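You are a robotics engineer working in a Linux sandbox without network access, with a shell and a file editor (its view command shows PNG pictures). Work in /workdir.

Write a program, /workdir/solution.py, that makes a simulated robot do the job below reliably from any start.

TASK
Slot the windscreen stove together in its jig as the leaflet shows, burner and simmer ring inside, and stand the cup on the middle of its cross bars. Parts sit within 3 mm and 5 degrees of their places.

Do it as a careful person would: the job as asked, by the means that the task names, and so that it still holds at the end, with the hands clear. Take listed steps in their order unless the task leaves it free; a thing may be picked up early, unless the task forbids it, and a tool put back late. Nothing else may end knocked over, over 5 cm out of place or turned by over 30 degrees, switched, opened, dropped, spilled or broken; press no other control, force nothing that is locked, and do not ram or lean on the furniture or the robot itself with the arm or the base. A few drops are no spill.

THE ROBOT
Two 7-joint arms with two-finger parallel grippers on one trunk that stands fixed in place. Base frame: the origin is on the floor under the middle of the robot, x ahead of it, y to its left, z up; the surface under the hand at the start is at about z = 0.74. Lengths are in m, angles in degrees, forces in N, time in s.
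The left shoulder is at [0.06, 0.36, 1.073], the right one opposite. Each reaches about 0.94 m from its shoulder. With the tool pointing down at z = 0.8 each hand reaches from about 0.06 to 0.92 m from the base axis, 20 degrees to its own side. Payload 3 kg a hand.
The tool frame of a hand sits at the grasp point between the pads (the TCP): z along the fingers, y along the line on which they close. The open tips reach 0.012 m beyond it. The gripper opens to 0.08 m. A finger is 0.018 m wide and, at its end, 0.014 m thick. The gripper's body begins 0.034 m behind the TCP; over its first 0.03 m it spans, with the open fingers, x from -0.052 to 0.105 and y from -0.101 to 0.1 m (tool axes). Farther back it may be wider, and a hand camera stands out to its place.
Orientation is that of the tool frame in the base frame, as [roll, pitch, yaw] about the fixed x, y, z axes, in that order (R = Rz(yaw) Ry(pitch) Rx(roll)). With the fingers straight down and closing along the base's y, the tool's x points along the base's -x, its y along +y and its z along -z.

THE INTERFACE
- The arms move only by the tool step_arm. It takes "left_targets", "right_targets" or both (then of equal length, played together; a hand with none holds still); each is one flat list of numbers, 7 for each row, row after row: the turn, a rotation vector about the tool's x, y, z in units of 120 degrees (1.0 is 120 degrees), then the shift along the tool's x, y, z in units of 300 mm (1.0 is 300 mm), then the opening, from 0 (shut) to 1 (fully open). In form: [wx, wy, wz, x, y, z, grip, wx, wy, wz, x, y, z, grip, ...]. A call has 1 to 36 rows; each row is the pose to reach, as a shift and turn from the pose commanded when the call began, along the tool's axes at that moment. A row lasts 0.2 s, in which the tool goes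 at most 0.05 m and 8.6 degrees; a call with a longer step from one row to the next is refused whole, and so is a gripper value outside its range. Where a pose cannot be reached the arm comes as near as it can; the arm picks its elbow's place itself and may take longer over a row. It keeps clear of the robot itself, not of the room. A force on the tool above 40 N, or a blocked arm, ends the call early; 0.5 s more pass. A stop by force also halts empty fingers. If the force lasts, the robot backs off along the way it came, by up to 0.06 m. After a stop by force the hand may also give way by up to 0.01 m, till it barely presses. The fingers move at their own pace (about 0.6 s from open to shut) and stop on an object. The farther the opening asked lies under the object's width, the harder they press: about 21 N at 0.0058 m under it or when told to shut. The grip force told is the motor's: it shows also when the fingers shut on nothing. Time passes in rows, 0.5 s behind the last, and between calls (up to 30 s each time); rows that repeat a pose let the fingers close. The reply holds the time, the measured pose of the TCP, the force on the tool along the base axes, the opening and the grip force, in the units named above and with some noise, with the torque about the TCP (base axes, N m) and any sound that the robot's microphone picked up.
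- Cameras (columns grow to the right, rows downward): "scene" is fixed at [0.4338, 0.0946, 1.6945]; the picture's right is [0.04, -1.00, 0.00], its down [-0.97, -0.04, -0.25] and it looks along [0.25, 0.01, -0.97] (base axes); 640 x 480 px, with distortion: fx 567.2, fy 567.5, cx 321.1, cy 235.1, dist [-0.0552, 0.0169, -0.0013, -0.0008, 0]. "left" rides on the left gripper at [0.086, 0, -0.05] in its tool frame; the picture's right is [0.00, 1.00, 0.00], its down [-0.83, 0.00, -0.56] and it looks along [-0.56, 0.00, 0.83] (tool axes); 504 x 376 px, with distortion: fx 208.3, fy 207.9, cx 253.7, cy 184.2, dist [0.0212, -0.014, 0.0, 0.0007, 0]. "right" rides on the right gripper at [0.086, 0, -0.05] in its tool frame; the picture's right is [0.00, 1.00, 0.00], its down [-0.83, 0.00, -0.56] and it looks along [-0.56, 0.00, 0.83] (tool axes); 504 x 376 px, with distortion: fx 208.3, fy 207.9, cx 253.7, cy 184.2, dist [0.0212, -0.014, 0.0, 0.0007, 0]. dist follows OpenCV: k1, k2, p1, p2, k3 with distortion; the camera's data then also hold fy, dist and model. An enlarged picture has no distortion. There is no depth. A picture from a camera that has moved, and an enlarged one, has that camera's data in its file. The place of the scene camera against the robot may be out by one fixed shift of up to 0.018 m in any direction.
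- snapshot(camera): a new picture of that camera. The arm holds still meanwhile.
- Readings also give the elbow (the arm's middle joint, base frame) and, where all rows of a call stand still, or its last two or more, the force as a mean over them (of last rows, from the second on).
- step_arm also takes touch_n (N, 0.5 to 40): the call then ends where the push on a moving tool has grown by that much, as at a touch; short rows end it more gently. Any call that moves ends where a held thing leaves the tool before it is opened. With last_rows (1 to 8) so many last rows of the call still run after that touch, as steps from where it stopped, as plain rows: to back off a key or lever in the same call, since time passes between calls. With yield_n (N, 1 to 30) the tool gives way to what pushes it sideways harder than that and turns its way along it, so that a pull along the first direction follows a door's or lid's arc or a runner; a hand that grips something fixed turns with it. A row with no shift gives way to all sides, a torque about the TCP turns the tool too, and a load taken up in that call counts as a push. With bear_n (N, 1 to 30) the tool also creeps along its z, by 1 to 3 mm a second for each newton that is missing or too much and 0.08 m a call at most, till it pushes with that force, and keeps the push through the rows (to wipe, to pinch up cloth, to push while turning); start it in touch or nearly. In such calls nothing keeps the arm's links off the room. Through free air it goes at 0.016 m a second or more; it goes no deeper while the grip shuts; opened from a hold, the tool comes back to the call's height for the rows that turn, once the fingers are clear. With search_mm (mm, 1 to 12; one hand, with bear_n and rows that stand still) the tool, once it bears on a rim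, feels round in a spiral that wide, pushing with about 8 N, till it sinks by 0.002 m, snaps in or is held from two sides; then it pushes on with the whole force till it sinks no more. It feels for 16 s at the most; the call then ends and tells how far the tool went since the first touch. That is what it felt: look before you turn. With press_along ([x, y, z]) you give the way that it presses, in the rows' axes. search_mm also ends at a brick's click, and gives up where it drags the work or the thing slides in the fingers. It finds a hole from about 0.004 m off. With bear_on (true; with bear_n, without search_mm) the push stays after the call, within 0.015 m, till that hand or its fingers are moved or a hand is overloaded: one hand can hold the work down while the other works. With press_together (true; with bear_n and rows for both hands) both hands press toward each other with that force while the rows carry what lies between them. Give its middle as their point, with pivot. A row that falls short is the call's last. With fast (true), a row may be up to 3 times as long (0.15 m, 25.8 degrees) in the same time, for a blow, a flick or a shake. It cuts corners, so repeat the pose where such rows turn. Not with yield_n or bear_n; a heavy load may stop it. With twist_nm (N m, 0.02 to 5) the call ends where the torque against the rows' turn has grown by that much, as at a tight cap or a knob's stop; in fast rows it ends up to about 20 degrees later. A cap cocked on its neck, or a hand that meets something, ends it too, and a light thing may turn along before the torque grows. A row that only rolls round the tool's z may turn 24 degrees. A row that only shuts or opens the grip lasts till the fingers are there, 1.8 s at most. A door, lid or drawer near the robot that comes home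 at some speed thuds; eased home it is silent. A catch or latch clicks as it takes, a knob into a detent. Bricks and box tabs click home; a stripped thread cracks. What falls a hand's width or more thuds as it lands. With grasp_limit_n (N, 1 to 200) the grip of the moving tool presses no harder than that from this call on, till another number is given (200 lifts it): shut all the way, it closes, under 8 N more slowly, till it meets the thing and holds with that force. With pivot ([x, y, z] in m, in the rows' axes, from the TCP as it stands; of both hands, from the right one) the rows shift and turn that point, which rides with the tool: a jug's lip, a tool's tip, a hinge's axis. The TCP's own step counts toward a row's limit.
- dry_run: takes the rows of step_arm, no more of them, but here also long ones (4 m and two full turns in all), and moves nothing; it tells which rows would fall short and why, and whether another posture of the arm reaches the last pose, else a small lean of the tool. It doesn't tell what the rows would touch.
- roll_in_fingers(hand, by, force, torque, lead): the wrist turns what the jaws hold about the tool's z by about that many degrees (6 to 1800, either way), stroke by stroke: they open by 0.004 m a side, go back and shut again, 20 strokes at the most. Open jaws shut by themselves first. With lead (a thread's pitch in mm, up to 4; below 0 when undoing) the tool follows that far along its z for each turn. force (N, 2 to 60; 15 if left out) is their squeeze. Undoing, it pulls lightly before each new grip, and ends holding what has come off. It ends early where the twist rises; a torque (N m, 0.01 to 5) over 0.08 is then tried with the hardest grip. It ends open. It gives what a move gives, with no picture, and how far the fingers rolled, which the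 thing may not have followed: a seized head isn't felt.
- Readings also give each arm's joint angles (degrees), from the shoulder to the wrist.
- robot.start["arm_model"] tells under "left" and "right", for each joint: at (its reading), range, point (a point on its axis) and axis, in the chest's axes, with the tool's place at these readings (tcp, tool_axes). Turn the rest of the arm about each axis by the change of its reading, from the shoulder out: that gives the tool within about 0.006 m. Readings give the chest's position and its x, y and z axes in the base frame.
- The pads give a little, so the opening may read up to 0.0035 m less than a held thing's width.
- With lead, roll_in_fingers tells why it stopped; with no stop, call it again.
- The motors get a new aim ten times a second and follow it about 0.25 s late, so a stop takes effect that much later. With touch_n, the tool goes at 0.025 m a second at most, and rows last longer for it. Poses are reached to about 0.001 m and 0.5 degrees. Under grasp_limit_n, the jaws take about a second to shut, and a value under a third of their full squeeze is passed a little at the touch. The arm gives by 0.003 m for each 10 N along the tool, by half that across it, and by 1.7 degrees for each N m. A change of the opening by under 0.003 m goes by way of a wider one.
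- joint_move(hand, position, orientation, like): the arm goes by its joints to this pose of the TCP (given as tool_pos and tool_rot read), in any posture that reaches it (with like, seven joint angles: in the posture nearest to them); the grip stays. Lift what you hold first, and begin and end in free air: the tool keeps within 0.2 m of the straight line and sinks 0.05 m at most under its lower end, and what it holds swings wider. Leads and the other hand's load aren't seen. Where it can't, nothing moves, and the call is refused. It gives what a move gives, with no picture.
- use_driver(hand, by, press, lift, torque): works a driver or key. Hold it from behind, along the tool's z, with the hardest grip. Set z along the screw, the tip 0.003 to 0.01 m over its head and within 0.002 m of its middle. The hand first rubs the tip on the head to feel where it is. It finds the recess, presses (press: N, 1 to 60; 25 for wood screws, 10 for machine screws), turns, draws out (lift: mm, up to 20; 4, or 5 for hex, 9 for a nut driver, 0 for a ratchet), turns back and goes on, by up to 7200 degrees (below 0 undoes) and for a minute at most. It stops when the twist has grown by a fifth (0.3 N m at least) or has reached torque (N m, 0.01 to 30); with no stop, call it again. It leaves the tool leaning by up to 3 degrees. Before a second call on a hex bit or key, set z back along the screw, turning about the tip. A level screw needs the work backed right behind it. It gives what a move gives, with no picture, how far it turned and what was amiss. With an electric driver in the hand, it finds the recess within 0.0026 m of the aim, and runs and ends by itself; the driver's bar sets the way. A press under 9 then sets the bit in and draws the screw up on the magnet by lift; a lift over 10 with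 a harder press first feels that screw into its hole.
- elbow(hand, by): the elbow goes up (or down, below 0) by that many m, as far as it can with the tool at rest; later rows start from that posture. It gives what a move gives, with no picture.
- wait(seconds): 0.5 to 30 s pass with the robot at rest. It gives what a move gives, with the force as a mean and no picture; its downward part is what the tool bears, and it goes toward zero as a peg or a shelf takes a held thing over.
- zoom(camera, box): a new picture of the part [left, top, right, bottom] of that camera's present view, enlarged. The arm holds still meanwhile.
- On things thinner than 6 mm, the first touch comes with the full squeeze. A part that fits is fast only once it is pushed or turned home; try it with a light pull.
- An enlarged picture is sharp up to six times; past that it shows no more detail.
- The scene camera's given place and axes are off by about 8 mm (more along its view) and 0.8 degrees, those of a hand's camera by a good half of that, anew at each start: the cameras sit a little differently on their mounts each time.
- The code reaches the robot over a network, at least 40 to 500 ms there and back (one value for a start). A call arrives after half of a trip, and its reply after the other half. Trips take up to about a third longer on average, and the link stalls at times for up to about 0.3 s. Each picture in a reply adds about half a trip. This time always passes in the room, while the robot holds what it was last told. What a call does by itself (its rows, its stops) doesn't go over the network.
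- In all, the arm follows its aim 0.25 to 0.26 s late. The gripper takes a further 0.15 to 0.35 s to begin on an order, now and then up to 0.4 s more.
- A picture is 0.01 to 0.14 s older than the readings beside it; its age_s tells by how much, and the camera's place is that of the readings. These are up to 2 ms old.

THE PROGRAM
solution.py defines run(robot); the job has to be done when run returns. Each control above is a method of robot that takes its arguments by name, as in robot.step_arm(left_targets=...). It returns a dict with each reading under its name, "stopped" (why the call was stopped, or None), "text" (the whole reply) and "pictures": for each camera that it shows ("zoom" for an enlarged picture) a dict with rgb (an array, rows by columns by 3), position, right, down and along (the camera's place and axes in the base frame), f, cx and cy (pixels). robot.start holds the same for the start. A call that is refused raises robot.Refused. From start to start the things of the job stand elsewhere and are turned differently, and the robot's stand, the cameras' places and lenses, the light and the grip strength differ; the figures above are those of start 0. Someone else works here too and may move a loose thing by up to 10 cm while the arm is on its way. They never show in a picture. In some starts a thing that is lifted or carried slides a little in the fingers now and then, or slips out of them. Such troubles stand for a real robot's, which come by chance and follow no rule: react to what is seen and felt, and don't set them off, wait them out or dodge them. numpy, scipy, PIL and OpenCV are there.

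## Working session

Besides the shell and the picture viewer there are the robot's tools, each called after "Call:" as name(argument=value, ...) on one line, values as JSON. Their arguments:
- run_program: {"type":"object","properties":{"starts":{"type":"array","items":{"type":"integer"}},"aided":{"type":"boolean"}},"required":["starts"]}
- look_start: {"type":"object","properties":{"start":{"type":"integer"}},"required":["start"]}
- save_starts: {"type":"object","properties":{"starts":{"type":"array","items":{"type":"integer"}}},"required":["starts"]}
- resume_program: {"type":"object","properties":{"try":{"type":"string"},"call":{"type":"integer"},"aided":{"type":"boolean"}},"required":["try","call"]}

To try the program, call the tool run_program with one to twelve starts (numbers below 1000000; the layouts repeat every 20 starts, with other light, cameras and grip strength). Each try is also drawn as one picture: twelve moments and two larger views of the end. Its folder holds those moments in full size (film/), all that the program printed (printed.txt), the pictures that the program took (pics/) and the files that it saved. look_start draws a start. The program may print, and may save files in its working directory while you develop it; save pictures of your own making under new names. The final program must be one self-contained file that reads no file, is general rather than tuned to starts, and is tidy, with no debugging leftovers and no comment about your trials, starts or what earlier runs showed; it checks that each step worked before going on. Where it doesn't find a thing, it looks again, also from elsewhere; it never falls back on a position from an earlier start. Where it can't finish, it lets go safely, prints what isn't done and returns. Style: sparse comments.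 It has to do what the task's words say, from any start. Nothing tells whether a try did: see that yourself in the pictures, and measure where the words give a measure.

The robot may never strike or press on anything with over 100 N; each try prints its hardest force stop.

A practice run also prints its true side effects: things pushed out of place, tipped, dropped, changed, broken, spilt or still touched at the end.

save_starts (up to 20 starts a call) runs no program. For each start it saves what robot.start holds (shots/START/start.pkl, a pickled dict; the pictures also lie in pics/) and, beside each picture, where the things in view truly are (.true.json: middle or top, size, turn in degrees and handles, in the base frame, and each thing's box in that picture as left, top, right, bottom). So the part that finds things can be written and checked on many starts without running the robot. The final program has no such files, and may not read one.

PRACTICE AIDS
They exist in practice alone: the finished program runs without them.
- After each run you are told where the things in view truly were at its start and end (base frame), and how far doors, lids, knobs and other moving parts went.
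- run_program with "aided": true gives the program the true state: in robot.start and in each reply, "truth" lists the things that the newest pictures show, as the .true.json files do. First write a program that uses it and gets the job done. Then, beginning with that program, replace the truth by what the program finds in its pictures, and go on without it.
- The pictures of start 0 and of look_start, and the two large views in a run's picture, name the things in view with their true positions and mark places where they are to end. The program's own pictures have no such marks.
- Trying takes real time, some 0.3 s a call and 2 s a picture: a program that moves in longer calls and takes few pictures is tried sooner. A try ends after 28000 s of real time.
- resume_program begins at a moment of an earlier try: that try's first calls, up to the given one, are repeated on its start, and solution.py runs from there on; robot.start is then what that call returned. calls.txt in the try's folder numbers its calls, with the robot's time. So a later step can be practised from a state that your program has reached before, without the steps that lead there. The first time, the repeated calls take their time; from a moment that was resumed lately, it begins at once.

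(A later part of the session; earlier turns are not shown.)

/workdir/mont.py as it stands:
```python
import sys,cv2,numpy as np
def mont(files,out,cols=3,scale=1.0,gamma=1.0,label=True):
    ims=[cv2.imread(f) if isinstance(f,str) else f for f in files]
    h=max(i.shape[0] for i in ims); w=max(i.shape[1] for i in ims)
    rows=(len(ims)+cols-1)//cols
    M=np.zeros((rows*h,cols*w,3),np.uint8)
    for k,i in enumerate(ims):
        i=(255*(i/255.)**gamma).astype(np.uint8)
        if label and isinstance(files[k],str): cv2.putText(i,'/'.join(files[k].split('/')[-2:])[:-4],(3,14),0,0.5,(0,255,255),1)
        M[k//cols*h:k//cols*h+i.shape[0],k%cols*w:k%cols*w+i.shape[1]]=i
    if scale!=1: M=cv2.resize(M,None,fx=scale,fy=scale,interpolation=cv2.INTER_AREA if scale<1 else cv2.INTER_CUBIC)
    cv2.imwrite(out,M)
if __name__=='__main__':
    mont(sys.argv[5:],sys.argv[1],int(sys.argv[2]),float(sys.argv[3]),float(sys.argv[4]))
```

Call:
run_program(starts=[96,97,98,99,100,101,102,103,1004,2009,3014,4017])

```text
start 96: the program ran to its end; ended at 464 s after 259 calls; force stops 0; side effects: none; picture: runs/037_start96/film.png
truly, at the start (base frame, m): blue jet burner middle [0.611, -0.045, 0.767], turned -167.0 degrees; brass simmer ring middle [0.623, 0.275, 0.752], turned 23.0 degrees; silver side wall middle [0.805, 0.111, 0.784], turned 0.0 degrees; silver side wall middle [0.805, 0.161, 0.784], turned 0.0 degrees; black end wall middle [0.805, 0.209, 0.784], turned 0.0 degrees; black end wall middle [0.805, -0.131, 0.784], turned 0.0 degrees; brass cross bar middle [0.805, -0.18, 0.764], turned 0.0 degrees; red cross bar middle [0.805, -0.23, 0.764], turned 0.0 degrees; orange banded cup middle [0.852, 0.02, 0.783], turned -93.0 degrees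; stove floor plate middle [0.745, -0.01, 0.76], turned -90.0 degrees; slot stove project board middle [0.745, -0.01, 0.752], turned -90.0 degrees; red lead middle [0.684, 0.41, 0.743]; red plug middle [0.802, 0.38, 0.746], turned -90.0 degrees; red plug middle [0.802, 0.44, 0.746], turned -90.0 degrees
truly, at the end (base frame, m): blue jet burner middle [0.745, -0.01, 0.77], turned -180.0 degrees; brass simmer ring middle [0.746, -0.009, 0.781], turned 67.0 degrees; silver side wall middle [0.745, -0.056, 0.787], turned 0.0 degrees; silver side wall middle [0.745, 0.036, 0.787], turned 0.0 degrees; black end wall middle [0.699, -0.01, 0.787], turned -90.0 degrees; black end wall middle [0.791, -0.01, 0.787], turned 90.0 degrees; brass cross bar middle [0.745, -0.01, 0.819], turned 90.0 degrees; red cross bar middle [0.745, -0.01, 0.819], turned 0.0 degrees; orange banded cup middle [0.746, -0.009, 0.862], turned -72.0 degrees

start 97: the program ran to its end; ended at 440 s after 259 calls; force stops 0; side effects: none; picture: runs/037_start97/film.png
truly, at the start (base frame, m): blue jet burner middle [0.589, 0.095, 0.762], turned 146.0 degrees; brass simmer ring middle [0.598, 0.008, 0.756], turned 56.0 degrees; silver side wall middle [0.805, 0.161, 0.784], turned 0.0 degrees; silver side wall middle [0.805, 0.211, 0.784], turned 0.0 degrees; black end wall middle [0.805, 0.259, 0.784], turned 0.0 degrees; black end wall middle [0.805, -0.081, 0.784], turned 0.0 degrees; brass cross bar middle [0.805, -0.13, 0.764], turned 0.0 degrees; red cross bar middle [0.805, -0.18, 0.764], turned 0.0 degrees; orange banded cup middle [0.859, -0.245, 0.777], turned 167.0 degrees; red lead middle [0.684, 0.46, 0.743]; stove floor plate middle [0.745, 0.04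, 0.76], turned -90.0 degrees; slot stove project board middle [0.745, 0.04, 0.752], turned -90.0 degrees; red plug middle [0.802, 0.43, 0.746], turned -90.0 degrees; red plug middle [0.802, 0.49, 0.746], turned -90.0 degrees; grey lead middle [0.684, 0.6, 0.742]
truly, at the end (base frame, m): blue jet burner middle [0.745, 0.041, 0.77], turned 105.0 degrees; brass simmer ring middle [0.745, 0.041, 0.781], turned 0.0 degrees; silver side wall middle [0.744, -0.006, 0.787], turned 0.0 degrees; silver side wall middle [0.744, 0.086, 0.787], turned 0.0 degrees; black end wall middle [0.791, 0.041, 0.787], turned -90.0 degrees; black end wall middle [0.698, 0.041, 0.787], turned 90.0 degrees; brass cross bar middle [0.744, 0.041, 0.819], turned 90.0 degrees; red cross bar middle [0.744, 0.041, 0.819], turned 0.0 degrees; orange banded cup middle [0.745, 0.041, 0.862], turned -161.0 degrees

start 98: the program ran to its end; ended at 745 s after 370 calls; force stops 0; side effects: none; picture: runs/037_start98/film.png
truly, at the start (base frame, m): blue jet burner middle [0.637, -0.061, 0.767], turned 156.0 degrees; brass simmer ring middle [0.873, -0.026, 0.758], turned 101.0 degrees; silver side wall middle [0.805, 0.111, 0.784], turned 0.0 degrees; silver side wall middle [0.805, 0.161, 0.784], turned 0.0 degrees; black end wall middle [0.805, 0.209, 0.784], turned 0.0 degrees; black end wall middle [0.805, -0.131, 0.784], turned 0.0 degrees; brass cross bar middle [0.805, -0.18, 0.764], turned 0.0 degrees; red cross bar middle [0.805, -0.23, 0.764], turned 0.0 degrees; orange banded cup middle [0.677, -0.232, 0.783], turned 34.0 degrees; red lead middle [0.684, 0.41, 0.743]; stove floor plate middle [0.745, -0.01, 0.76], turned -90.0 degrees
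truly, at the end (base frame, m): blue jet burner middle [0.744, -0.01, 0.77], turned 162.0 degrees; brass simmer ring middle [0.743, -0.009, 0.781], turned 92.0 degrees; silver side wall middle [0.746, -0.055, 0.787], turned 0.0 degrees; silver side wall middle [0.746, 0.037, 0.787], turned 0.0 degrees; black end wall middle [0.7, -0.01, 0.787], turned -90.0 degrees; black end wall middle [0.792, -0.009, 0.787], turned 90.0 degrees; brass cross bar middle [0.746, -0.009, 0.819], turned 90.0 degrees; red cross bar middle [0.746, -0.009, 0.819], turned 0.0 degrees; orange banded cup middle [0.746, -0.009, 0.862], turned 21.0 degrees

start 99: the program ran to its end; ended at 380 s after 246 calls; force stops 0; side effects: none; picture: runs/037_start99/film.png
truly, at the start (base frame, m): blue jet burner middle [0.798, 0.022, 0.767], turned -103.0 degrees; brass simmer ring middle [0.412, 0.195, 0.746], turned -21.0 degrees; silver side wall middle [0.755, 0.211, 0.784], turned 0.0 degrees; silver side wall middle [0.755, 0.261, 0.784], turned 0.0 degrees; black end wall middle [0.755, 0.309, 0.784], turned 0.0 degrees; black end wall middle [0.755, -0.031, 0.784], turned 0.0 degrees; brass cross bar middle [0.755, -0.08, 0.764], turned 0.0 degrees; red cross bar middle [0.755, -0.13, 0.764], turned 0.0 degrees; orange banded cup middle [0.568, -0.034, 0.783], turned 140.0 degrees; red lead middle [0.634, 0.51, 0.743]; red plug middle [0.752, 0.48, 0.746], turned -90.0 degrees; red plug middle [0.752, 0.54, 0.746], turned -90.0 degrees; grey lead middle [0.634, 0.65, 0.742]; stove floor plate middle [0.695, 0.09, 0.76], turned -90.0 degrees; slot stove project board middle [0.695, 0.09, 0.752], turned -90.0 degrees; grey plug middle [0.751, 0.62, 0.745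], turned -90.0 degrees
truly, at the end (base frame, m): blue jet burner middle [0.696, 0.09, 0.77], turned -92.0 degrees; brass simmer ring middle [0.696, 0.09, 0.781], turned -16.0 degrees; silver side wall middle [0.695, 0.045, 0.787], turned 0.0 degrees; silver side wall middle [0.695, 0.137, 0.787], turned 0.0 degrees; black end wall middle [0.741, 0.09, 0.787], turned -90.0 degrees; black end wall middle [0.649, 0.09, 0.787], turned 90.0 degrees; brass cross bar middle [0.695, 0.09, 0.819], turned 90.0 degrees; red cross bar middle [0.695, 0.091, 0.819], turned 0.0 degrees; orange banded cup middle [0.695, 0.091, 0.862], turned 156.0 degrees; red lead middle [0.634, 0.51, 0.743]

start 100: the program ran to its end; ended at 487 s after 283 calls; force stops 0; side effects: none; picture: runs/037_start100/film.png
truly, at the start (base frame, m): blue jet burner middle [0.785, 0.365, 0.762], turned 92.0 degrees; brass simmer ring middle [0.408, 0.247, 0.746], turned 87.0 degrees; silver side wall middle [0.755, 0.211, 0.784], turned 0.0 degrees; silver side wall middle [0.755, 0.261, 0.784], turned 0.0 degrees; black end wall middle [0.755, 0.309, 0.784], turned 0.0 degrees; black end wall middle [0.755, -0.031, 0.784], turned 0.0 degrees; brass cross bar middle [0.755, -0.08, 0.764], turned 0.0 degrees; red cross bar middle [0.755, -0.13, 0.764], turned 0.0 degrees; orange banded cup middle [0.524, 0.012, 0.777], turned -103.0 degrees; red lead middle [0.634, 0.51, 0.743]; stove floor plate middle [0.695, 0.09, 0.76], turned -90.0 degrees; red plug middle [0.752, 0.48, 0.746], turned -90.0 degrees; slot stove project board middle [0.695, 0.09, 0.752], turned -90.0 degrees; grey lead middle [0.634, 0.65, 0.742]; red plug middle [0.752, 0.54, 0.746], turned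 -90.0 degrees
truly, at the end (base frame, m): blue jet burner middle [0.695, 0.09, 0.77], turned -32.0 degrees; brass simmer ring middle [0.694, 0.09, 0.781], turned 25.0 degrees; silver side wall middle [0.695, 0.044, 0.787], turned 0.0 degrees; silver side wall middle [0.695, 0.136, 0.787], turned 0.0 degrees; black end wall middle [0.741, 0.09, 0.787], turned -90.0 degrees; black end wall middle [0.649, 0.09, 0.787], turned 90.0 degrees; brass cross bar middle [0.695, 0.09, 0.819], turned 90.0 degrees; red cross bar middle [0.695, 0.09, 0.819], turned 0.0 degrees; orange banded cup middle [0.695, 0.089, 0.862], turned -86.0 degrees; red lead middle [0.634, 0.51, 0.743]

start 101: the program ran to its end; ended at 480 s after 275 calls; force stops 0; side effects: none; picture: runs/037_start101/film.png
truly, at the start (base frame, m): blue jet burner middle [0.582, 0.108, 0.761], turned 180.0 degrees; brass simmer ring middle [0.768, 0.362, 0.754], turned -55.0 degrees; silver side wall middle [0.805, 0.211, 0.784], turned 0.0 degrees; silver side wall middle [0.805, 0.261, 0.784], turned 0.0 degrees; black end wall middle [0.805, 0.309, 0.784], turned 0.0 degrees; black end wall middle [0.805, -0.031, 0.784], turned 0.0 degrees; brass cross bar middle [0.805, -0.08, 0.764], turned 0.0 degrees; red cross bar middle [0.805, -0.13, 0.764], turned 0.0 degrees; orange banded cup middle [0.77, -0.194, 0.777], turned -31.0 degrees; stove floor plate middle [0.745, 0.09, 0.76], turned -90.0 degrees; slot stove project board middle [0.745, 0.09, 0.752], turned -90.0 degrees
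truly, at the end (base frame, m): blue jet burner middle [0.746, 0.09, 0.77], turned 124.0 degrees; brass simmer ring middle [0.747, 0.09, 0.781], turned -32.0 degrees; silver side wall middle [0.745, 0.044, 0.787], turned 0.0 degrees; silver side wall middle [0.745, 0.136, 0.787], turned 0.0 degrees; black end wall middle [0.791, 0.091, 0.787], turned -90.0 degrees; black end wall middle [0.699, 0.091, 0.787], turned 90.0 degrees; brass cross bar middle [0.745, 0.091, 0.819], turned 90.0 degrees; red cross bar middle [0.744, 0.091, 0.819], turned 0.0 degrees; orange banded cup middle [0.746, 0.09, 0.862], turned 4.0 degrees

start 102: the program ran to its end; ended at 1589 s after 882 calls; force stops 0; side effects: none; picture: runs/037_start102/film.png
truly, at the start (base frame, m): blue jet burner middle [0.851, -0.027, 0.762], turned -84.0 degrees; brass simmer ring middle [0.546, 0.065, 0.755], turned -1.0 degrees; silver side wall middle [0.755, 0.161, 0.784], turned 0.0 degrees; silver side wall middle [0.755, 0.211, 0.784], turned 0.0 degrees; black end wall middle [0.755, 0.259, 0.784], turned 0.0 degrees; black end wall middle [0.755, -0.081, 0.784], turned 0.0 degrees; brass cross bar middle [0.755, -0.13, 0.764], turned 0.0 degrees; red cross bar middle [0.755, -0.18, 0.764], turned 0.0 degrees; orange banded cup middle [0.744, -0.242, 0.778], turned 24.0 degrees; red lead middle [0.634, 0.46, 0.743]; red plug middle [0.752, 0.43, 0.746], turned -90.0 degrees; red plug middle [0.752, 0.49, 0.746], turned -90.0 degrees; stove floor plate middle [0.695, 0.04, 0.76], turned -90.0 degrees; slot stove project board middle [0.695, 0.04, 0.752], turned -90.0 degrees; grey lead middle [0.634, 0.6, 0.742]; grey plug middle [0.751, 0.57, 0.745], turned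 -90.0 degrees
truly, at the end (base frame, m): blue jet burner middle [0.679, 0.042, 0.77], turned -128.0 degrees; brass simmer ring middle [0.679, 0.041, 0.781], turned -74.0 degrees; silver side wall middle [0.677, -0.004, 0.787], turned -2.0 degrees; silver side wall middle [0.68, 0.088, 0.787], turned -2.0 degrees; black end wall middle [0.724, 0.041, 0.787], turned -92.0 degrees; black end wall middle [0.633, 0.045, 0.787], turned 88.0 degrees; brass cross bar middle [0.679, 0.043, 0.819], turned 88.0 degrees; red cross bar middle [0.679, 0.043, 0.819], turned -2.0 degrees; orange banded cup middle [0.679, 0.043, 0.862], turned 41.0 degrees; red lead middle [0.634, 0.46, 0.743]; grey lead middle [0.634, 0.6, 0.742]

start 103: the program ran to its end; ended at 421 s after 286 calls; force stops 0; side effects: none; picture: runs/037_start103/film.png
truly, at the start (base frame, m): blue jet burner middle [0.519, -0.129, 0.755], turned 169.0 degrees; brass simmer ring middle [0.65, 0.274, 0.746], turned -19.0 degrees; silver side wall middle [0.755, 0.061, 0.784], turned 0.0 degrees; silver side wall middle [0.755, 0.111, 0.784], turned 0.0 degrees; black end wall middle [0.755, 0.159, 0.784], turned 0.0 degrees; black end wall middle [0.755, -0.181, 0.784], turned 0.0 degrees; brass cross bar middle [0.755, -0.23, 0.764], turned 0.0 degrees; red cross bar middle [0.755, -0.28, 0.764], turned 0.0 degrees; orange banded cup middle [0.54, -0.006, 0.779], turned -39.0 degrees; red lead middle [0.634, 0.36, 0.743]; stove floor plate middle [0.695, -0.06, 0.76], turned -90.0 degrees; slot stove project board middle [0.695, -0.06, 0.752], turned -90.0 degrees; red plug middle [0.752, 0.33, 0.746], turned -90.0 degrees; red plug middle [0.752, 0.39, 0.746], turned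 -90.0 degrees; grey lead middle [0.634, 0.5, 0.742]
truly, at the end (base frame, m): blue jet burner middle [0.695, -0.06, 0.77], turned -150.0 degrees; brass simmer ring middle [0.695, -0.059, 0.781], turned -28.0 degrees; silver side wall middle [0.695, -0.106, 0.787], turned 0.0 degrees; silver side wall middle [0.695, -0.014, 0.787], turned 0.0 degrees; black end wall middle [0.649, -0.059, 0.787], turned -90.0 degrees; black end wall middle [0.741, -0.059, 0.787], turned 90.0 degrees; brass cross bar middle [0.695, -0.059, 0.819], turned 90.0 degrees; red cross bar middle [0.695, -0.059, 0.819], turned 0.0 degrees; orange banded cup middle [0.695, -0.059, 0.862], turned -51.0 degrees; grey lead middle [0.634, 0.5, 0.742]; red lead middle [0.634, 0.36, 0.743]

start 1004: the program ran to its end; ended at 412 s after 253 calls; force stops 0; side effects: none; picture: runs/037_start1004/film.png
truly, at the start (base frame, m): blue jet burner middle [0.829, -0.151, 0.767], turned 100.0 degrees; brass simmer ring middle [0.668, 0.235, 0.746], turned 106.0 degrees; silver side wall middle [0.755, 0.011, 0.784], turned 0.0 degrees; silver side wall middle [0.755, 0.061, 0.784], turned 0.0 degrees; black end wall middle [0.755, 0.109, 0.784], turned 0.0 degrees; black end wall middle [0.755, -0.231, 0.784], turned 0.0 degrees; brass cross bar middle [0.755, -0.28, 0.764], turned 0.0 degrees; red cross bar middle [0.755, -0.33, 0.764], turned 0.0 degrees; orange banded cup middle [0.739, -0.429, 0.771], turned 128.0 degrees; red plug middle [0.752, 0.28, 0.746], turned -90.0 degrees; red lead middle [0.634, 0.31, 0.743]; stove floor plate middle [0.695, -0.11, 0.76], turned -90.0 degrees; slot stove project board middle [0.695, -0.11, 0.752], turned -90.0 degrees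; red plug middle [0.752, 0.34, 0.746], turned -90.0 degrees
truly, at the end (base frame, m): blue jet burner middle [0.696, -0.109, 0.77], turned 143.0 degrees; brass simmer ring middle [0.696, -0.109, 0.781], turned 33.0 degrees; silver side wall middle [0.696, -0.156, 0.787], turned 0.0 degrees; silver side wall middle [0.696, -0.063, 0.787], turned 0.0 degrees; black end wall middle [0.649, -0.11, 0.787], turned -90.0 degrees; black end wall middle [0.741, -0.11, 0.787], turned 90.0 degrees; brass cross bar middle [0.696, -0.11, 0.819], turned 91.0 degrees; red cross bar middle [0.696, -0.109, 0.819], turned 0.0 degrees; orange banded cup middle [0.695, -0.11, 0.862], turned 141.0 degrees; grey lead middle [0.634, 0.45, 0.742]; red lead middle [0.632, 0.308, 0.743]

start 2009: the program ran to its end; ended at 426 s after 265 calls; force stops 0; side effects: none; picture: runs/037_start2009/film.png
truly, at the start (base frame, m): blue jet burner middle [0.775, 0.012, 0.767], turned -89.0 degrees; brass simmer ring middle [0.576, 0.413, 0.748], turned 129.0 degrees; silver side wall middle [0.705, 0.161, 0.784], turned 0.0 degrees; silver side wall middle [0.705, 0.211, 0.784], turned 0.0 degrees; black end wall middle [0.705, 0.259, 0.784], turned 0.0 degrees; black end wall middle [0.705, -0.081, 0.784], turned 0.0 degrees; brass cross bar middle [0.705, -0.13, 0.764], turned 0.0 degrees; red cross bar middle [0.705, -0.18, 0.764], turned 0.0 degrees; orange banded cup middle [0.475, -0.008, 0.771], turned 49.0 degrees; red lead middle [0.584, 0.46, 0.743]; red plug middle [0.702, 0.43, 0.746], turned -90.0 degrees; red plug middle [0.702, 0.49, 0.746], turned -90.0 degrees; grey lead middle [0.584, 0.6, 0.742]; stove floor plate middle [0.645, 0.04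, 0.76], turned -90.0 degrees; grey plug middle [0.701, 0.57, 0.745], turned -90.0 degrees; slot stove project board middle [0.645, 0.04, 0.752], turned -90.0 degrees
truly, at the end (base frame, m): blue jet burner middle [0.646, 0.041, 0.77], turned -49.0 degrees; brass simmer ring middle [0.645, 0.04, 0.781], turned 153.0 degrees; silver side wall middle [0.645, -0.005, 0.787], turned 0.0 degrees; silver side wall middle [0.645, 0.087, 0.787], turned 0.0 degrees; black end wall middle [0.691, 0.041, 0.787], turned -90.0 degrees; black end wall middle [0.599, 0.041, 0.787], turned 90.0 degrees; brass cross bar middle [0.646, 0.041, 0.819], turned 90.0 degrees; red cross bar middle [0.645, 0.041, 0.819], turned 0.0 degrees; orange banded cup middle [0.646, 0.041, 0.862], turned 53.0 degrees; red lead middle [0.584, 0.46, 0.743]; grey lead middle [0.584, 0.6, 0.742]

start 3014: the program ran to its end; ended at 405 s after 253 calls; force stops 0; side effects: none; picture: runs/037_start3014/film.png
truly, at the start (base frame, m): blue jet burner middle [0.567, 0.062, 0.755], turned 54.0 degrees; brass simmer ring middle [0.667, 0.052, 0.758], turned -95.0 degrees; silver side wall middle [0.805, 0.061, 0.784], turned 0.0 degrees; silver side wall middle [0.805, 0.111, 0.784], turned 0.0 degrees; black end wall middle [0.805, 0.159, 0.784], turned 0.0 degrees; black end wall middle [0.805, -0.181, 0.784], turned 0.0 degrees; brass cross bar middle [0.805, -0.23, 0.764], turned 0.0 degrees; red cross bar middle [0.805, -0.28, 0.764], turned 0.0 degrees; orange banded cup middle [0.686, -0.22, 0.783], turned 126.0 degrees; red lead middle [0.684, 0.36, 0.743]; red plug middle [0.802, 0.33, 0.746], turned -90.0 degrees; grey lead middle [0.684, 0.5, 0.742];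 red plug middle [0.802, 0.39, 0.746], turned -90.0 degrees; grey plug middle [0.801, 0.47, 0.745], turned -90.0 degrees; grey plug middle [0.801, 0.53, 0.745], turned -90.0 degrees; stove floor plate middle [0.745, -0.06, 0.76], turned -90.0 degrees
truly, at the end (base frame, m): blue jet burner middle [0.745, -0.059, 0.77], turned 85.0 degrees; brass simmer ring middle [0.745, -0.059, 0.781], turned -110.0 degrees; silver side wall middle [0.745, -0.105, 0.787], turned 0.0 degrees; silver side wall middle [0.745, -0.013, 0.787], turned 0.0 degrees; black end wall middle [0.699, -0.059, 0.787], turned -90.0 degrees; black end wall middle [0.791, -0.059, 0.787], turned 90.0 degrees; brass cross bar middle [0.745, -0.059, 0.819], turned 90.0 degrees; red cross bar middle [0.745, -0.059, 0.819], turned 0.0 degrees; orange banded cup middle [0.746, -0.06, 0.862], turned 108.0 degrees

start 4017: the program ran to its end; ended at 389 s after 249 calls; force stops 0; side effects: none; picture: runs/037_start4017/film.png
truly, at the start (base frame, m): blue jet burner middle [0.589, 0.095, 0.762], turned 146.0 degrees; brass simmer ring middle [0.598, 0.008, 0.756], turned 56.0 degrees; silver side wall middle [0.805, 0.161, 0.784], turned 0.0 degrees; silver side wall middle [0.805, 0.211, 0.784], turned 0.0 degrees; black end wall middle [0.805, 0.259, 0.784], turned 0.0 degrees; black end wall middle [0.805, -0.081, 0.784], turned 0.0 degrees; brass cross bar middle [0.805, -0.13, 0.764], turned 0.0 degrees; red cross bar middle [0.805, -0.18, 0.764], turned 0.0 degrees; orange banded cup middle [0.859, -0.245, 0.777], turned 167.0 degrees; red lead middle [0.684, 0.46, 0.743]; red plug middle [0.802, 0.43, 0.746], turned -90.0 degrees; stove floor plate middle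 [0.745, 0.04, 0.76], turned -90.0 degrees
truly, at the end (base frame, m): blue jet burner middle [0.745, 0.04, 0.77], turned 108.0 degrees; brass simmer ring middle [0.745, 0.04, 0.781], turned 2.0 degrees; silver side wall middle [0.746, -0.005, 0.787], turned 0.0 degrees; silver side wall middle [0.746, 0.087, 0.787], turned 0.0 degrees; black end wall middle [0.792, 0.041, 0.787], turned -90.0 degrees; black end wall middle [0.7, 0.041, 0.787], turned 90.0 degrees; brass cross bar middle [0.746, 0.041, 0.819], turned 90.0 degrees; red cross bar middle [0.746, 0.041, 0.819], turned 0.0 degrees; orange banded cup middle [0.745, 0.041, 0.862], turned -161.0 degrees
```

```bash
cd /workdir; cat setb.py; python3 setb.py 036 037; cat runs/036_*/printed.txt runs/037_*/printed.txt | head
```

```text
import glob, json, sys, re, numpy as np
for d in sorted(sum((glob.glob(f'runs/{k}_start*') for k in sys.argv[1:]), [])):
    z = {int(f.split('/')[-1][:-10]): json.load(open(f)) for f in glob.glob(d + '/pics/*_zoom.json')}
    pos = lambda j: np.array(j.get('position') or j['camera']['position'])
    home = [n for n, j in z.items() if pos(j)[0] < 0.33 and abs(pos(j)[1]) > 0.4 and pos(j)[2] > 1.08]
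    calls = ''.join('.' if l.split()[3] == 'step_arm' else l.split()[3][0] for l in open(d + '/calls.txt') if l.split()[0].isdigit())
    print(d[5:], 'recoveries at', [n for n in sorted(home) if n + 1 in home], 'second looks', calls.count('zzzz'), 'calls', len(calls))
036_start84 recoveries at [231] second looks 0 calls 322
036_start85 recoveries at [] second looks 0 calls 253
036_start86 recoveries at [] second looks 0 calls 253
036_start87 recoveries at [] second looks 0 calls 252
036_start88 recoveries at [] second looks 0 calls 253
036_start89 recoveries at [] second looks 0 calls 247
036_start90 recoveries at [55, 177] second looks 0 calls 308
036_start91 recoveries at [] second looks 1 calls 255
036_start92 recoveries at [] second looks 0 calls 250
036_start93 recoveries at [] second looks 0 calls 255
036_start94 recoveries at [] second looks 0 calls 282
036_start95 recoveries at [] second looks 1 calls 271
037_start100 recoveries at [89] second looks 0 calls 283
037_start1004 recoveries at [] second looks 0 calls 253
037_start101 recoveries at [] second looks 0 calls 275
037_start102 recoveries at [197, 255, 320, 439, 614, 771] second looks 1 calls 882
037_start103 recoveries at [] second looks 0 calls 286
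037_start2009 recoveries at [] second looks 0 calls 265
037_start3014 recoveries at [] second looks 0 calls 253
037_start4017 recoveries at [] second looks 0 calls 249
037_start96 recoveries at [] second looks 0 calls 259
037_start97 recoveries at [] second looks 0 calls 259
037_start98 recoveries at [205, 362] second looks 0 calls 370
037_start99 recoveries at [] second looks 0 calls 246
```

View /workdir/runs/037_start102/film.png

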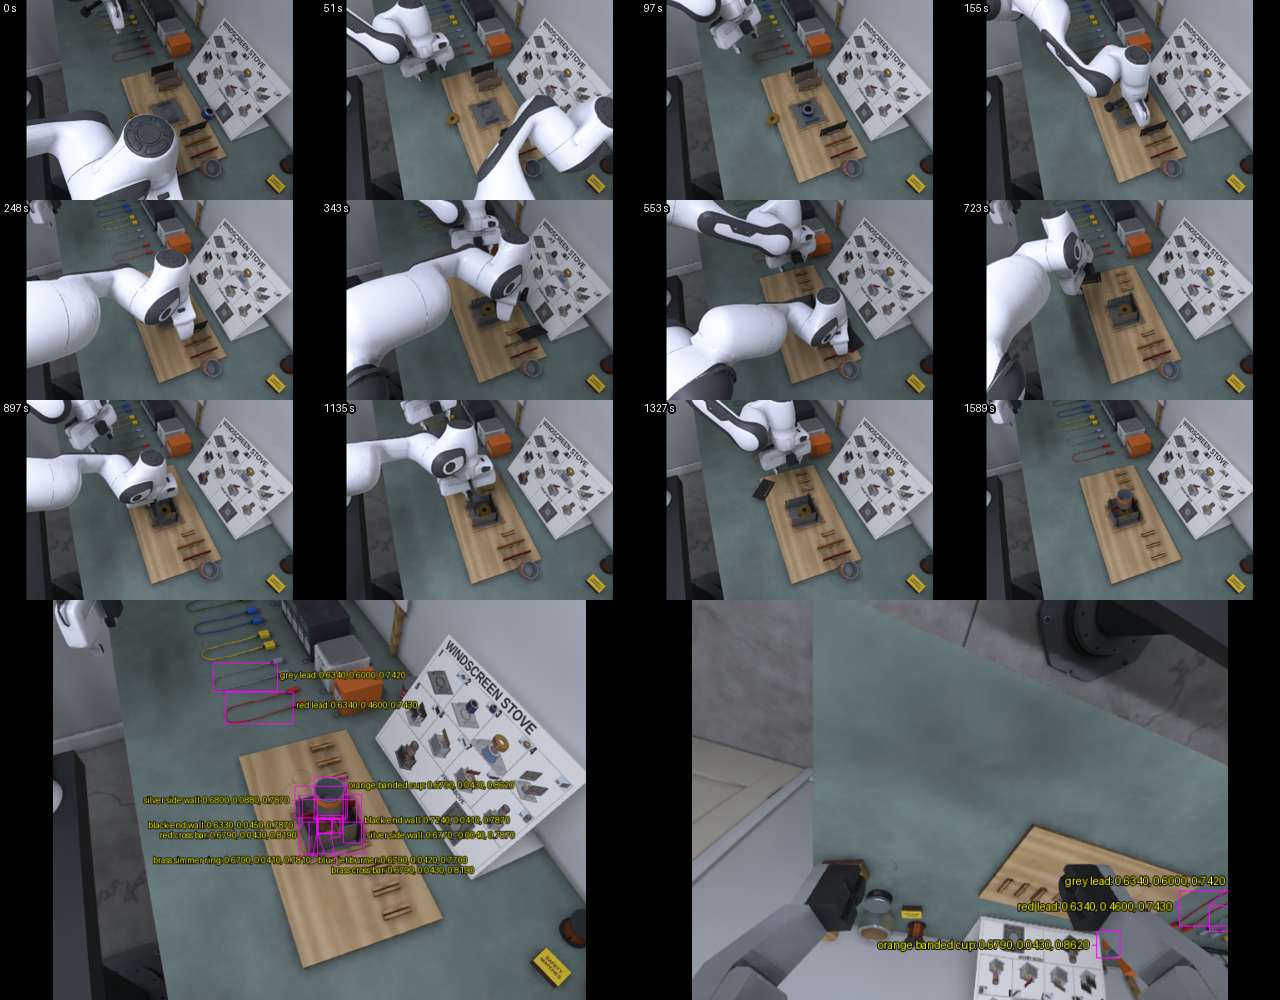

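```bash
cd /workdir && cat around.py; cat showcalls.py; ls runs/037_start102; cat runs/037_start102/printed.txt; sed -n 1,12p runs/037_start102/calls.txt | cut -c1-200; grep -n -i "stop\|thud\|slip\|left the" runs/037_start102/calls.txt | cut -c1-200 | head -40
```

```text
import sys, glob
from mont import mont
files = []
for spec in sys.argv[1:]:
    run, n = spec.split(':'); n = int(n)
    z = sorted((int(f.split('/')[-1][:-9]), f) for f in glob.glob(f'runs/{run}/pics/*_zoom.png'))
    i = [k for k, _ in z].index(n)
    row = [f for _, f in z[i - 3:i + 4]]
    files += row + [row[-1]] * (7 - len(row))
import cv2
ims = []
for f in files:
    im = cv2.imread(f); cv2.putText(im, f.split('/')[1][9:] + ' ' + f.split('/')[-1][:3], (3, 34), 0, 1.2, (0, 255, 255), 2); ims.append(im)
mont(ims, 'tmp/m.png', 7, 0.42, 0.75)
import sys, glob
for spec in sys.argv[1:]:
    run, a, b = spec.split(':')
    z = sorted(int(f.split('/')[-1][:-9]) for f in glob.glob(f'runs/{run}/pics/*_zoom.png'))
    rows = [l.split() for l in open(f'runs/{run}/calls.txt') if l.split()[0].isdigit()]
    zi = [i for i, r in enumerate(rows) if r[3] == 'zoom']
    i, j = zi[z.index(int(a))], zi[z.index(int(b))]
    print(run, ' '.join(f'{r[0]}:{r[3][:4]}:{float(r[1]) - float(p[1]):.1f}' for p, r in zip(rows[i - 1:], rows[i:j + 1])))
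calls.txt
film
film.png
pics
printed.txt
solution.py
1 2.4 s step_arm
2 5.0 s step_arm
3 5.0 s zoom
4 7.8 s step_arm
5 7.8 s zoom
6 11.3 s step_arm
7 11.4 s zoom
8 14.1 s step_arm
9 14.2 s zoom
10 16.5 s step_arm
11 20.2 s step_arm
12 20.3 s zoom
```

```bash
cd /workdir && python3 around.py 037_start102:197 037_start102:255 037_start102:320 037_start102:439 037_start102:614 037_start102:771; ls runs/037_start102/pics | wc -l; ls runs/037_start102/pics | grep zoom.png | sed 's/_zoom.png//' | tr '\n' ' '
```

```text
544
003 006 009 011 015 018 020 023 025 028 030 033 035 038 045 055 056 063 064 068 071 076 086 087 095 096 099 101 106 115 116 125 126 128 131 134 141 142 150 151 153 155 159 165 166 175 176 180 183 186 197 198 200 202 205 207 209 211 214 216 218 220 222 226 228 230 232 234 237 242 255 256 258 260 263 265 268 270 272 274 277 279 281 283 286 288 292 294 296 298 300 302 307 320 321 323 325 327 329 331 333 335 337 340 342 344 346 350 356 358 362 373 374 375 376 389 390 394 395 399 400 404 405 411 412 416 417 439 440 442 444 446 448 453 455 457 459 461 463 465 467 470 472 474 476 481 483 485 487 492 501 502 517 518 522 523 527 528 532 533 538 539 545 546 559 560 564 565 573 574 578 579 584 585 589 590 614 615 617 619 621 623 625 627 630 632 635 637 639 641 646 655 656 670 671 677 678 683 684 690 691 697 698 703 704 719 720 724 725 732 733 737 738 742 743 747 748 771 772 774 776 778 781 783 785 788 790 793 796 798 800 804 813 814 827 828 832 833 843 844 846 848 850 853 855 858 862 871 872 879 880 883 885 887 889 891 893 898 906 907 913 914 917 919 923 929 930 936 937 
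```

View /workdir/tmp/m.png

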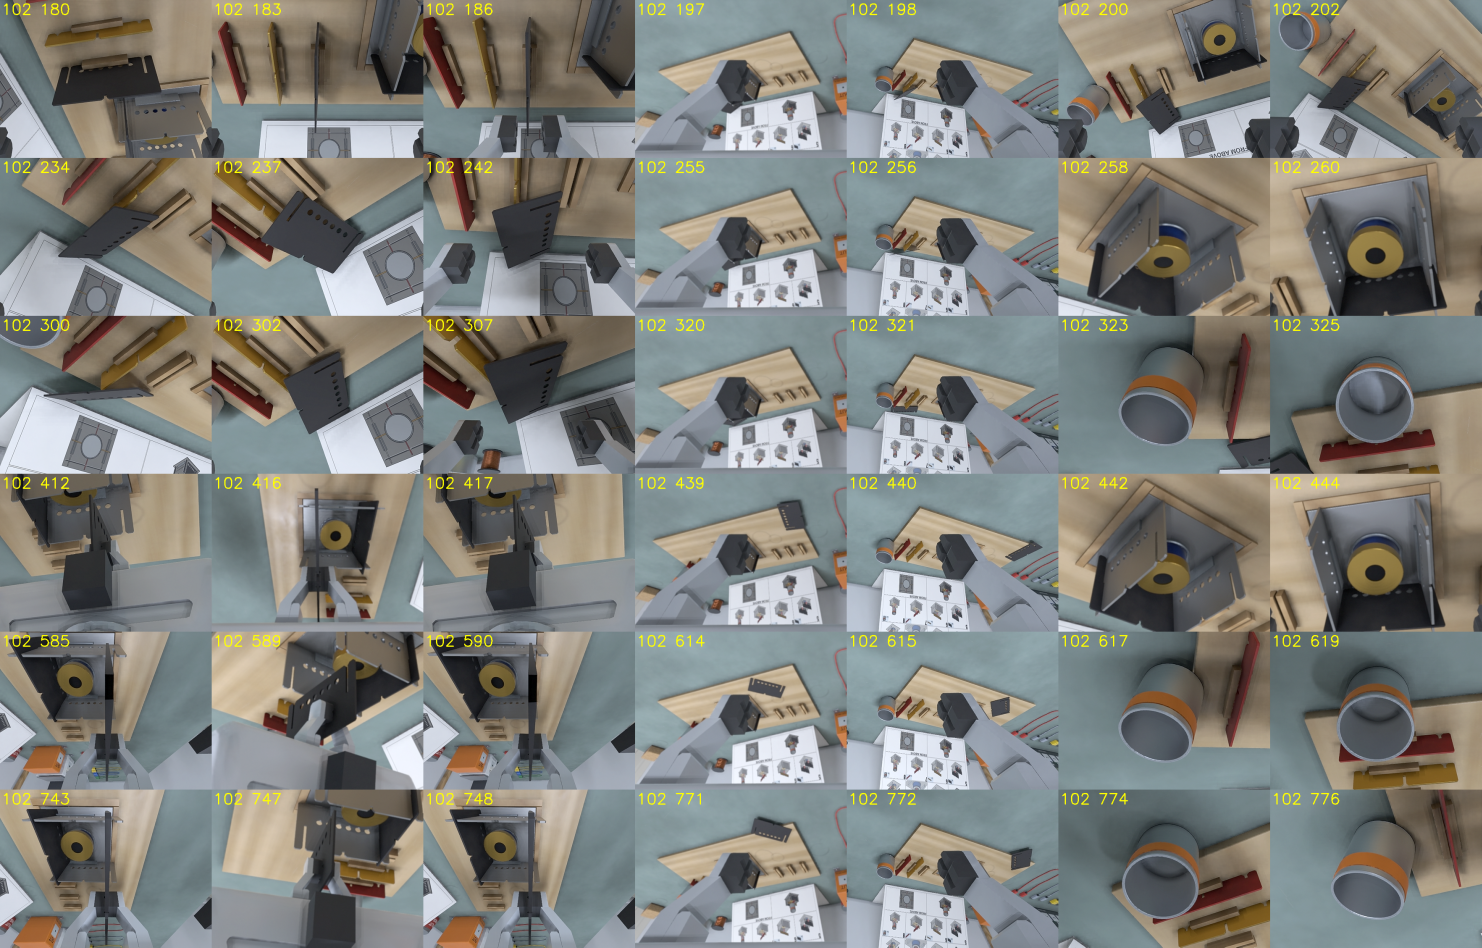

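```bash
cd /workdir && cat mont.py && python3 - <<'E'
import cv2
from mont import mont
def show(ns, out, cols=6, s=0.5):
    ims=[]
    for n in ns:
        im=cv2.imread(f'runs/037_start102/pics/{n:03d}_zoom.png'); cv2.putText(im,str(n),(3,34),0,1.2,(0,255,255),2); ims.append(im)
    mont(ims,out,cols,s,0.75)
show([327,329,331,333,335,337,340,342,344,346,350,356,358,362,373,374,375,376,389,390,394,395,399,400,404,405,411,412,416,417],'tmp/m.png')
E
awk '$1>=170 && $1<=425 {printf "%s:%s:%s ", $1,$2,substr($4,1,4)}' runs/037_start102/calls.txt
```

```text
import sys,cv2,numpy as np
def mont(files,out,cols=3,scale=1.0,gamma=1.0,label=True):
    ims=[cv2.imread(f) if isinstance(f,str) else f for f in files]
    h=max(i.shape[0] for i in ims); w=max(i.shape[1] for i in ims)
    rows=(len(ims)+cols-1)//cols
    M=np.zeros((rows*h,cols*w,3),np.uint8)
    for k,i in enumerate(ims):
        i=(255*(i/255.)**gamma).astype(np.uint8)
        if label and isinstance(files[k],str): cv2.putText(i,'/'.join(files[k].split('/')[-2:])[:-4],(3,14),0,0.5,(0,255,255),1)
        M[k//cols*h:k//cols*h+i.shape[0],k%cols*w:k%cols*w+i.shape[1]]=i
    if scale!=1: M=cv2.resize(M,None,fx=scale,fy=scale,interpolation=cv2.INTER_AREA if scale<1 else cv2.INTER_CUBIC)
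    cv2.imwrite(out,M)
if __name__=='__main__':
    mont(sys.argv[5:],sys.argv[1],int(sys.argv[2]),float(sys.argv[3]),float(sys.argv[4]))
170:273.7:step 171:273.7:zoom 172:276.7:step 173:276.8:zoom 174:282.7:step 175:282.8:zoom 176:285.9:step 177:286.0:zoom 178:288.0:step 179:288.1:zoom 180:291.5:step 181:291.5:zoom 182:294.9:step 183:295.0:zoom 184:297.4:step 185:297.4:zoom 186:299.2:step 187:299.2:zoom 188:302.6:step 189:302.7:zoom 190:306.1:step 191:308.5:step 192:308.5:zoom 193:312.1:step 194:312.2:zoom 195:315.2:step 196:315.2:zoom 197:318.8:step 198:318.8:zoom 199:321.9:step 200:322.0:zoom 201:325.2:step 202:325.2:zoom 203:342.9:dry_ 204:345.5:step 205:346.3:step 206:346.3:zoom 207:349.2:step 208:353.1:step 209:355.1:step 210:356.1:step 211:357.8:step 212:358.6:step 213:361.9:step 214:364.4:step 215:366.6:step 216:367.6:step 217:371.0:step 218:371.0:zoom 219:371.1:zoom 220:374.6:step 221:374.9:zoom 222:377.6:step 223:377.6:zoom 224:381.1:step 225:381.2:zoom 226:384.0:step 227:384.0:zoom 228:386.3:step 229:389.9:step 230:389.9:zoom 231:392.6:step 232:392.7:zoom 233:396.1:step 234:396.2:zoom 235:398.9:step 236:398.9:zoom 237:402.2:step 238:402.2:zoom 239:405.6:step 240:405.7:zoom 241:408.9:step 242:408.9:zoom 243:411.7:step 244:411.8:zoom 245:416.6:step 246:419.3:step 247:419.4:zoom 248:422.8:step 249:422.9:zoom 250:426.7:step 251:429.8:step 252:429.9:zoom 253:433.1:step 254:433.1:zoom 255:434.7:step 256:434.7:zoom 257:438.1:step 258:438.1:zoom 259:441.1:step 260:441.1:zoom 261:444.5:step 262:444.6:zoom 263:468.1:dry_ 264:469.8:step 265:471.2:step 266:471.2:zoom 267:474.1:step 268:477.1:step 269:479.1:step 270:480.0:step 271:482.5:step 272:483.3:step 273:485.9:step 274:488.0:step 275:490.0:step 276:491.4:step 277:494.9:step 278:495.0:zoom 279:495.1:zoom 280:497.9:step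 281:497.9:zoom 282:501.3:step 283:501.4:zoom 284:505.7:step 285:505.8:zoom 286:508.0:step 287:508.0:zoom 288:510.0:step 289:510.1:zoom 290:513.5:step 291:513.5:zoom 292:515.9:step 293:515.9:zoom 294:519.3:step 295:519.4:zoom 296:521.3:step 297:521.4:zoom 298:524.8:step 299:524.8:zoom 300:526.5:step 301:526.6:zoom 302:529.8:step 303:529.8:zoom 304:537.5:dry_ 305:539.5:step 306:541.4:step 307:541.5:zoom 308:547.0:step 309:552.8:step 310:554.7:step 311:556.6:step 312:556.6:zoom 313:560.0:step 314:560.1:zoom 315:569.0:dry_ 316:571.6:step 317:572.9:step 318:573.0:zoom 319:576.0:step 320:579.8:step 321:581.6:step 322:583.2:step 323:588.0:step 324:588.1:dry_ 325:593.6:step 326:593.7:dry_ 327:599.5:step 328:599.6:zoom 329:599.6:zoom 330:599.8:zoom 331:599.9:zoom 332:602.1:step 333:605.3:step 334:606.6:step 335:608.3:step 336:610.1:step 337:610.8:step 338:613.6:step 339:613.6:dry_ 340:617.8:step 341:617.9:dry_ 342:620.6:step 343:620.7:zoom 344:620.8:zoom 345:622.4:step 346:626.6:step 347:628.5:step 348:628.6:zoom 349:628.6:zoom 350:629.9:step 351:633.9:step 352:635.9:step 353:635.9:zoom 354:636.0:zoom 355:637.2:step 356:641.2:step 357:643.2:step 358:643.2:zoom 359:643.3:zoom 360:644.6:step 361:645.5:step 362:649.5:step 363:651.5:step 364:651.5:zoom 365:651.6:zoom 366:652.6:step 367:656.6:step 368:658.6:step 369:658.6:zoom 370:658.7:zoom 371:660.0:step 372:664.0:step 373:666.0:step 374:667.0:step 375:668.9:step 376:669.7:step 377:672.4:step 378:673.4:step 379:673.4:dry_ 380:676.8:step 381:684.5:step 382:687.0:step 383:688.4:step 384:689.9:step 385:691.1:step 386:692.0:step 387:694.0:step 388:694.8:step 389:697.1:step 390:699.4:join 391:699.5:zoom 392:699.5:zoom 393:703.1:step 394:703.1:zoom 395:705.8:step 396:705.9:zoom 397:709.4:step 398:709.4:zoom 399:712.1:step 400:712.2:zoom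 401:714.4:step 402:719.9:join 403:723.4:step 404:723.5:zoom 405:726.2:step 406:726.2:zoom 407:729.7:step 408:729.8:zoom 409:732.4:step 410:732.5:zoom 411:735.8:step 412:735.9:zoom 413:739.3:step 414:739.3:zoom 415:742.5:step 416:742.5:zoom 417:745.3:step 418:745.4:zoom 419:748.9:step 420:751.3:step 421:751.3:zoom 422:754.9:step 423:755.0:zoom 424:756.5:step 425:756.6:zoom 
```

View /workdir/tmp/m.png

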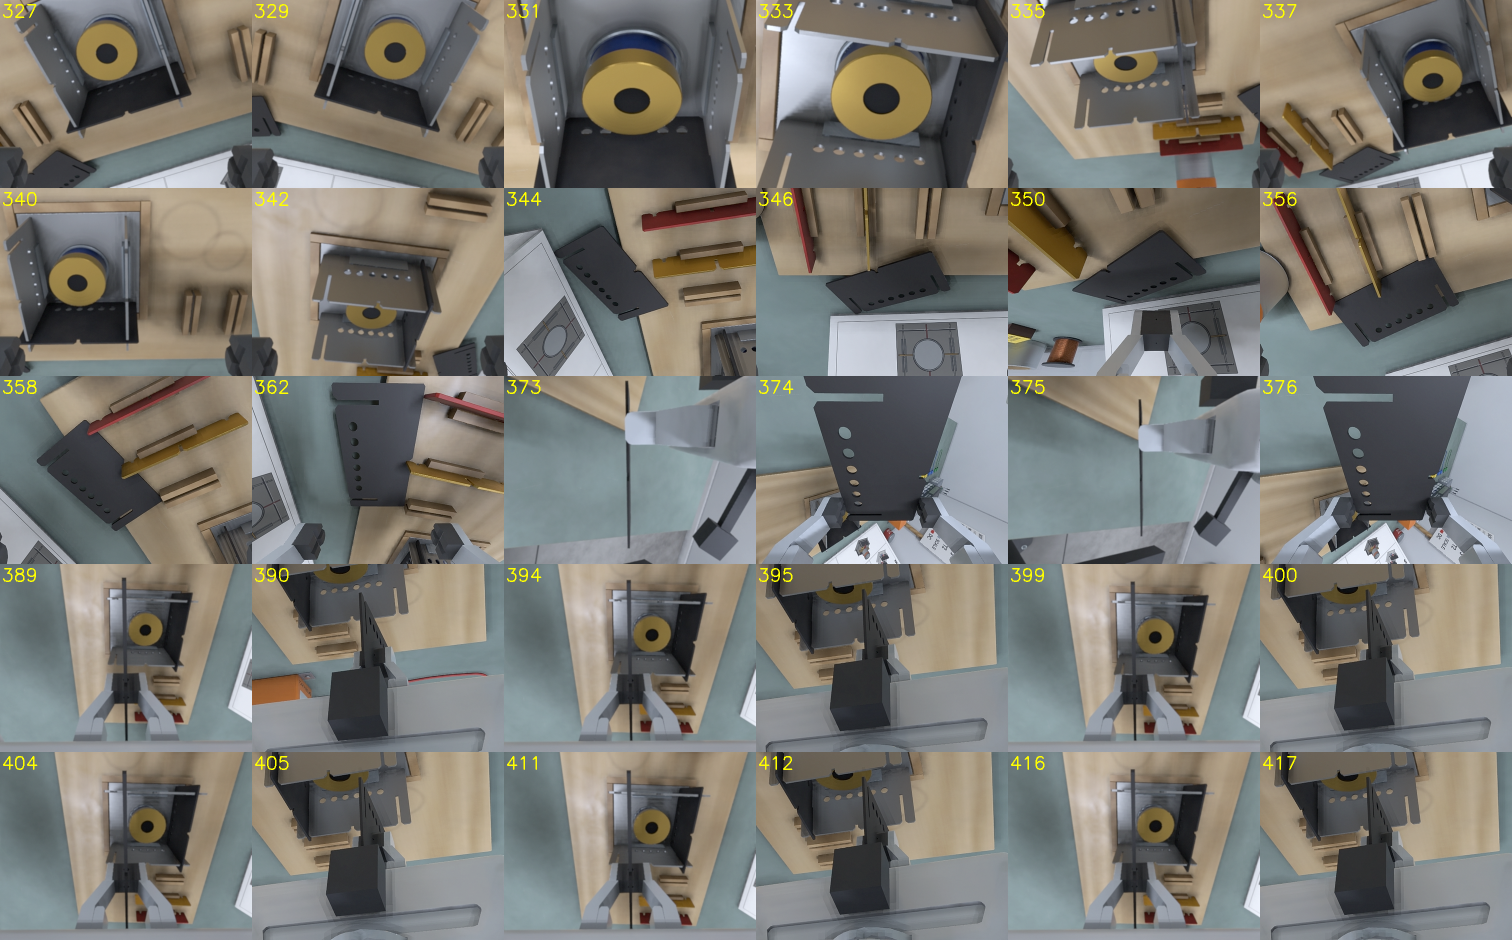

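```bash
cd /workdir && python3 - <<'E'
import cv2
from mont import mont
def show(ns, out, cols=8, s=0.38):
    ims=[]
    for n in ns:
        im=cv2.imread(f'runs/037_start102/pics/{n:03d}_zoom.png'); cv2.putText(im,str(n),(3,34),0,1.2,(0,255,255),2); ims.append(im)
    mont(ims,out,cols,s,0.75)
show([439,440,442,444,446,448,453,455,457,459,461,463,465,467,470,472,474,476,481,483,485,487,492,501,502,517,518,522,523,527,528,532,533,538,539,545,546,559,560,564,565,573,574,578,579,584,585,589],'tmp/m.png')
show([614,615,617,619,621,623,625,627,630,632,635,637,639,641,646,655,656,670,671,677,678,683,684,690,691,697,698,703,704,719,720,724,725,732,733,737,738,742,743,747,748,771,772,774,776,778,781,783,785,788,790,793,796,798,800,804,813,814,827,828,832,833,843,844],'tmp/m2.png')
E
```

```text
(no output)
```

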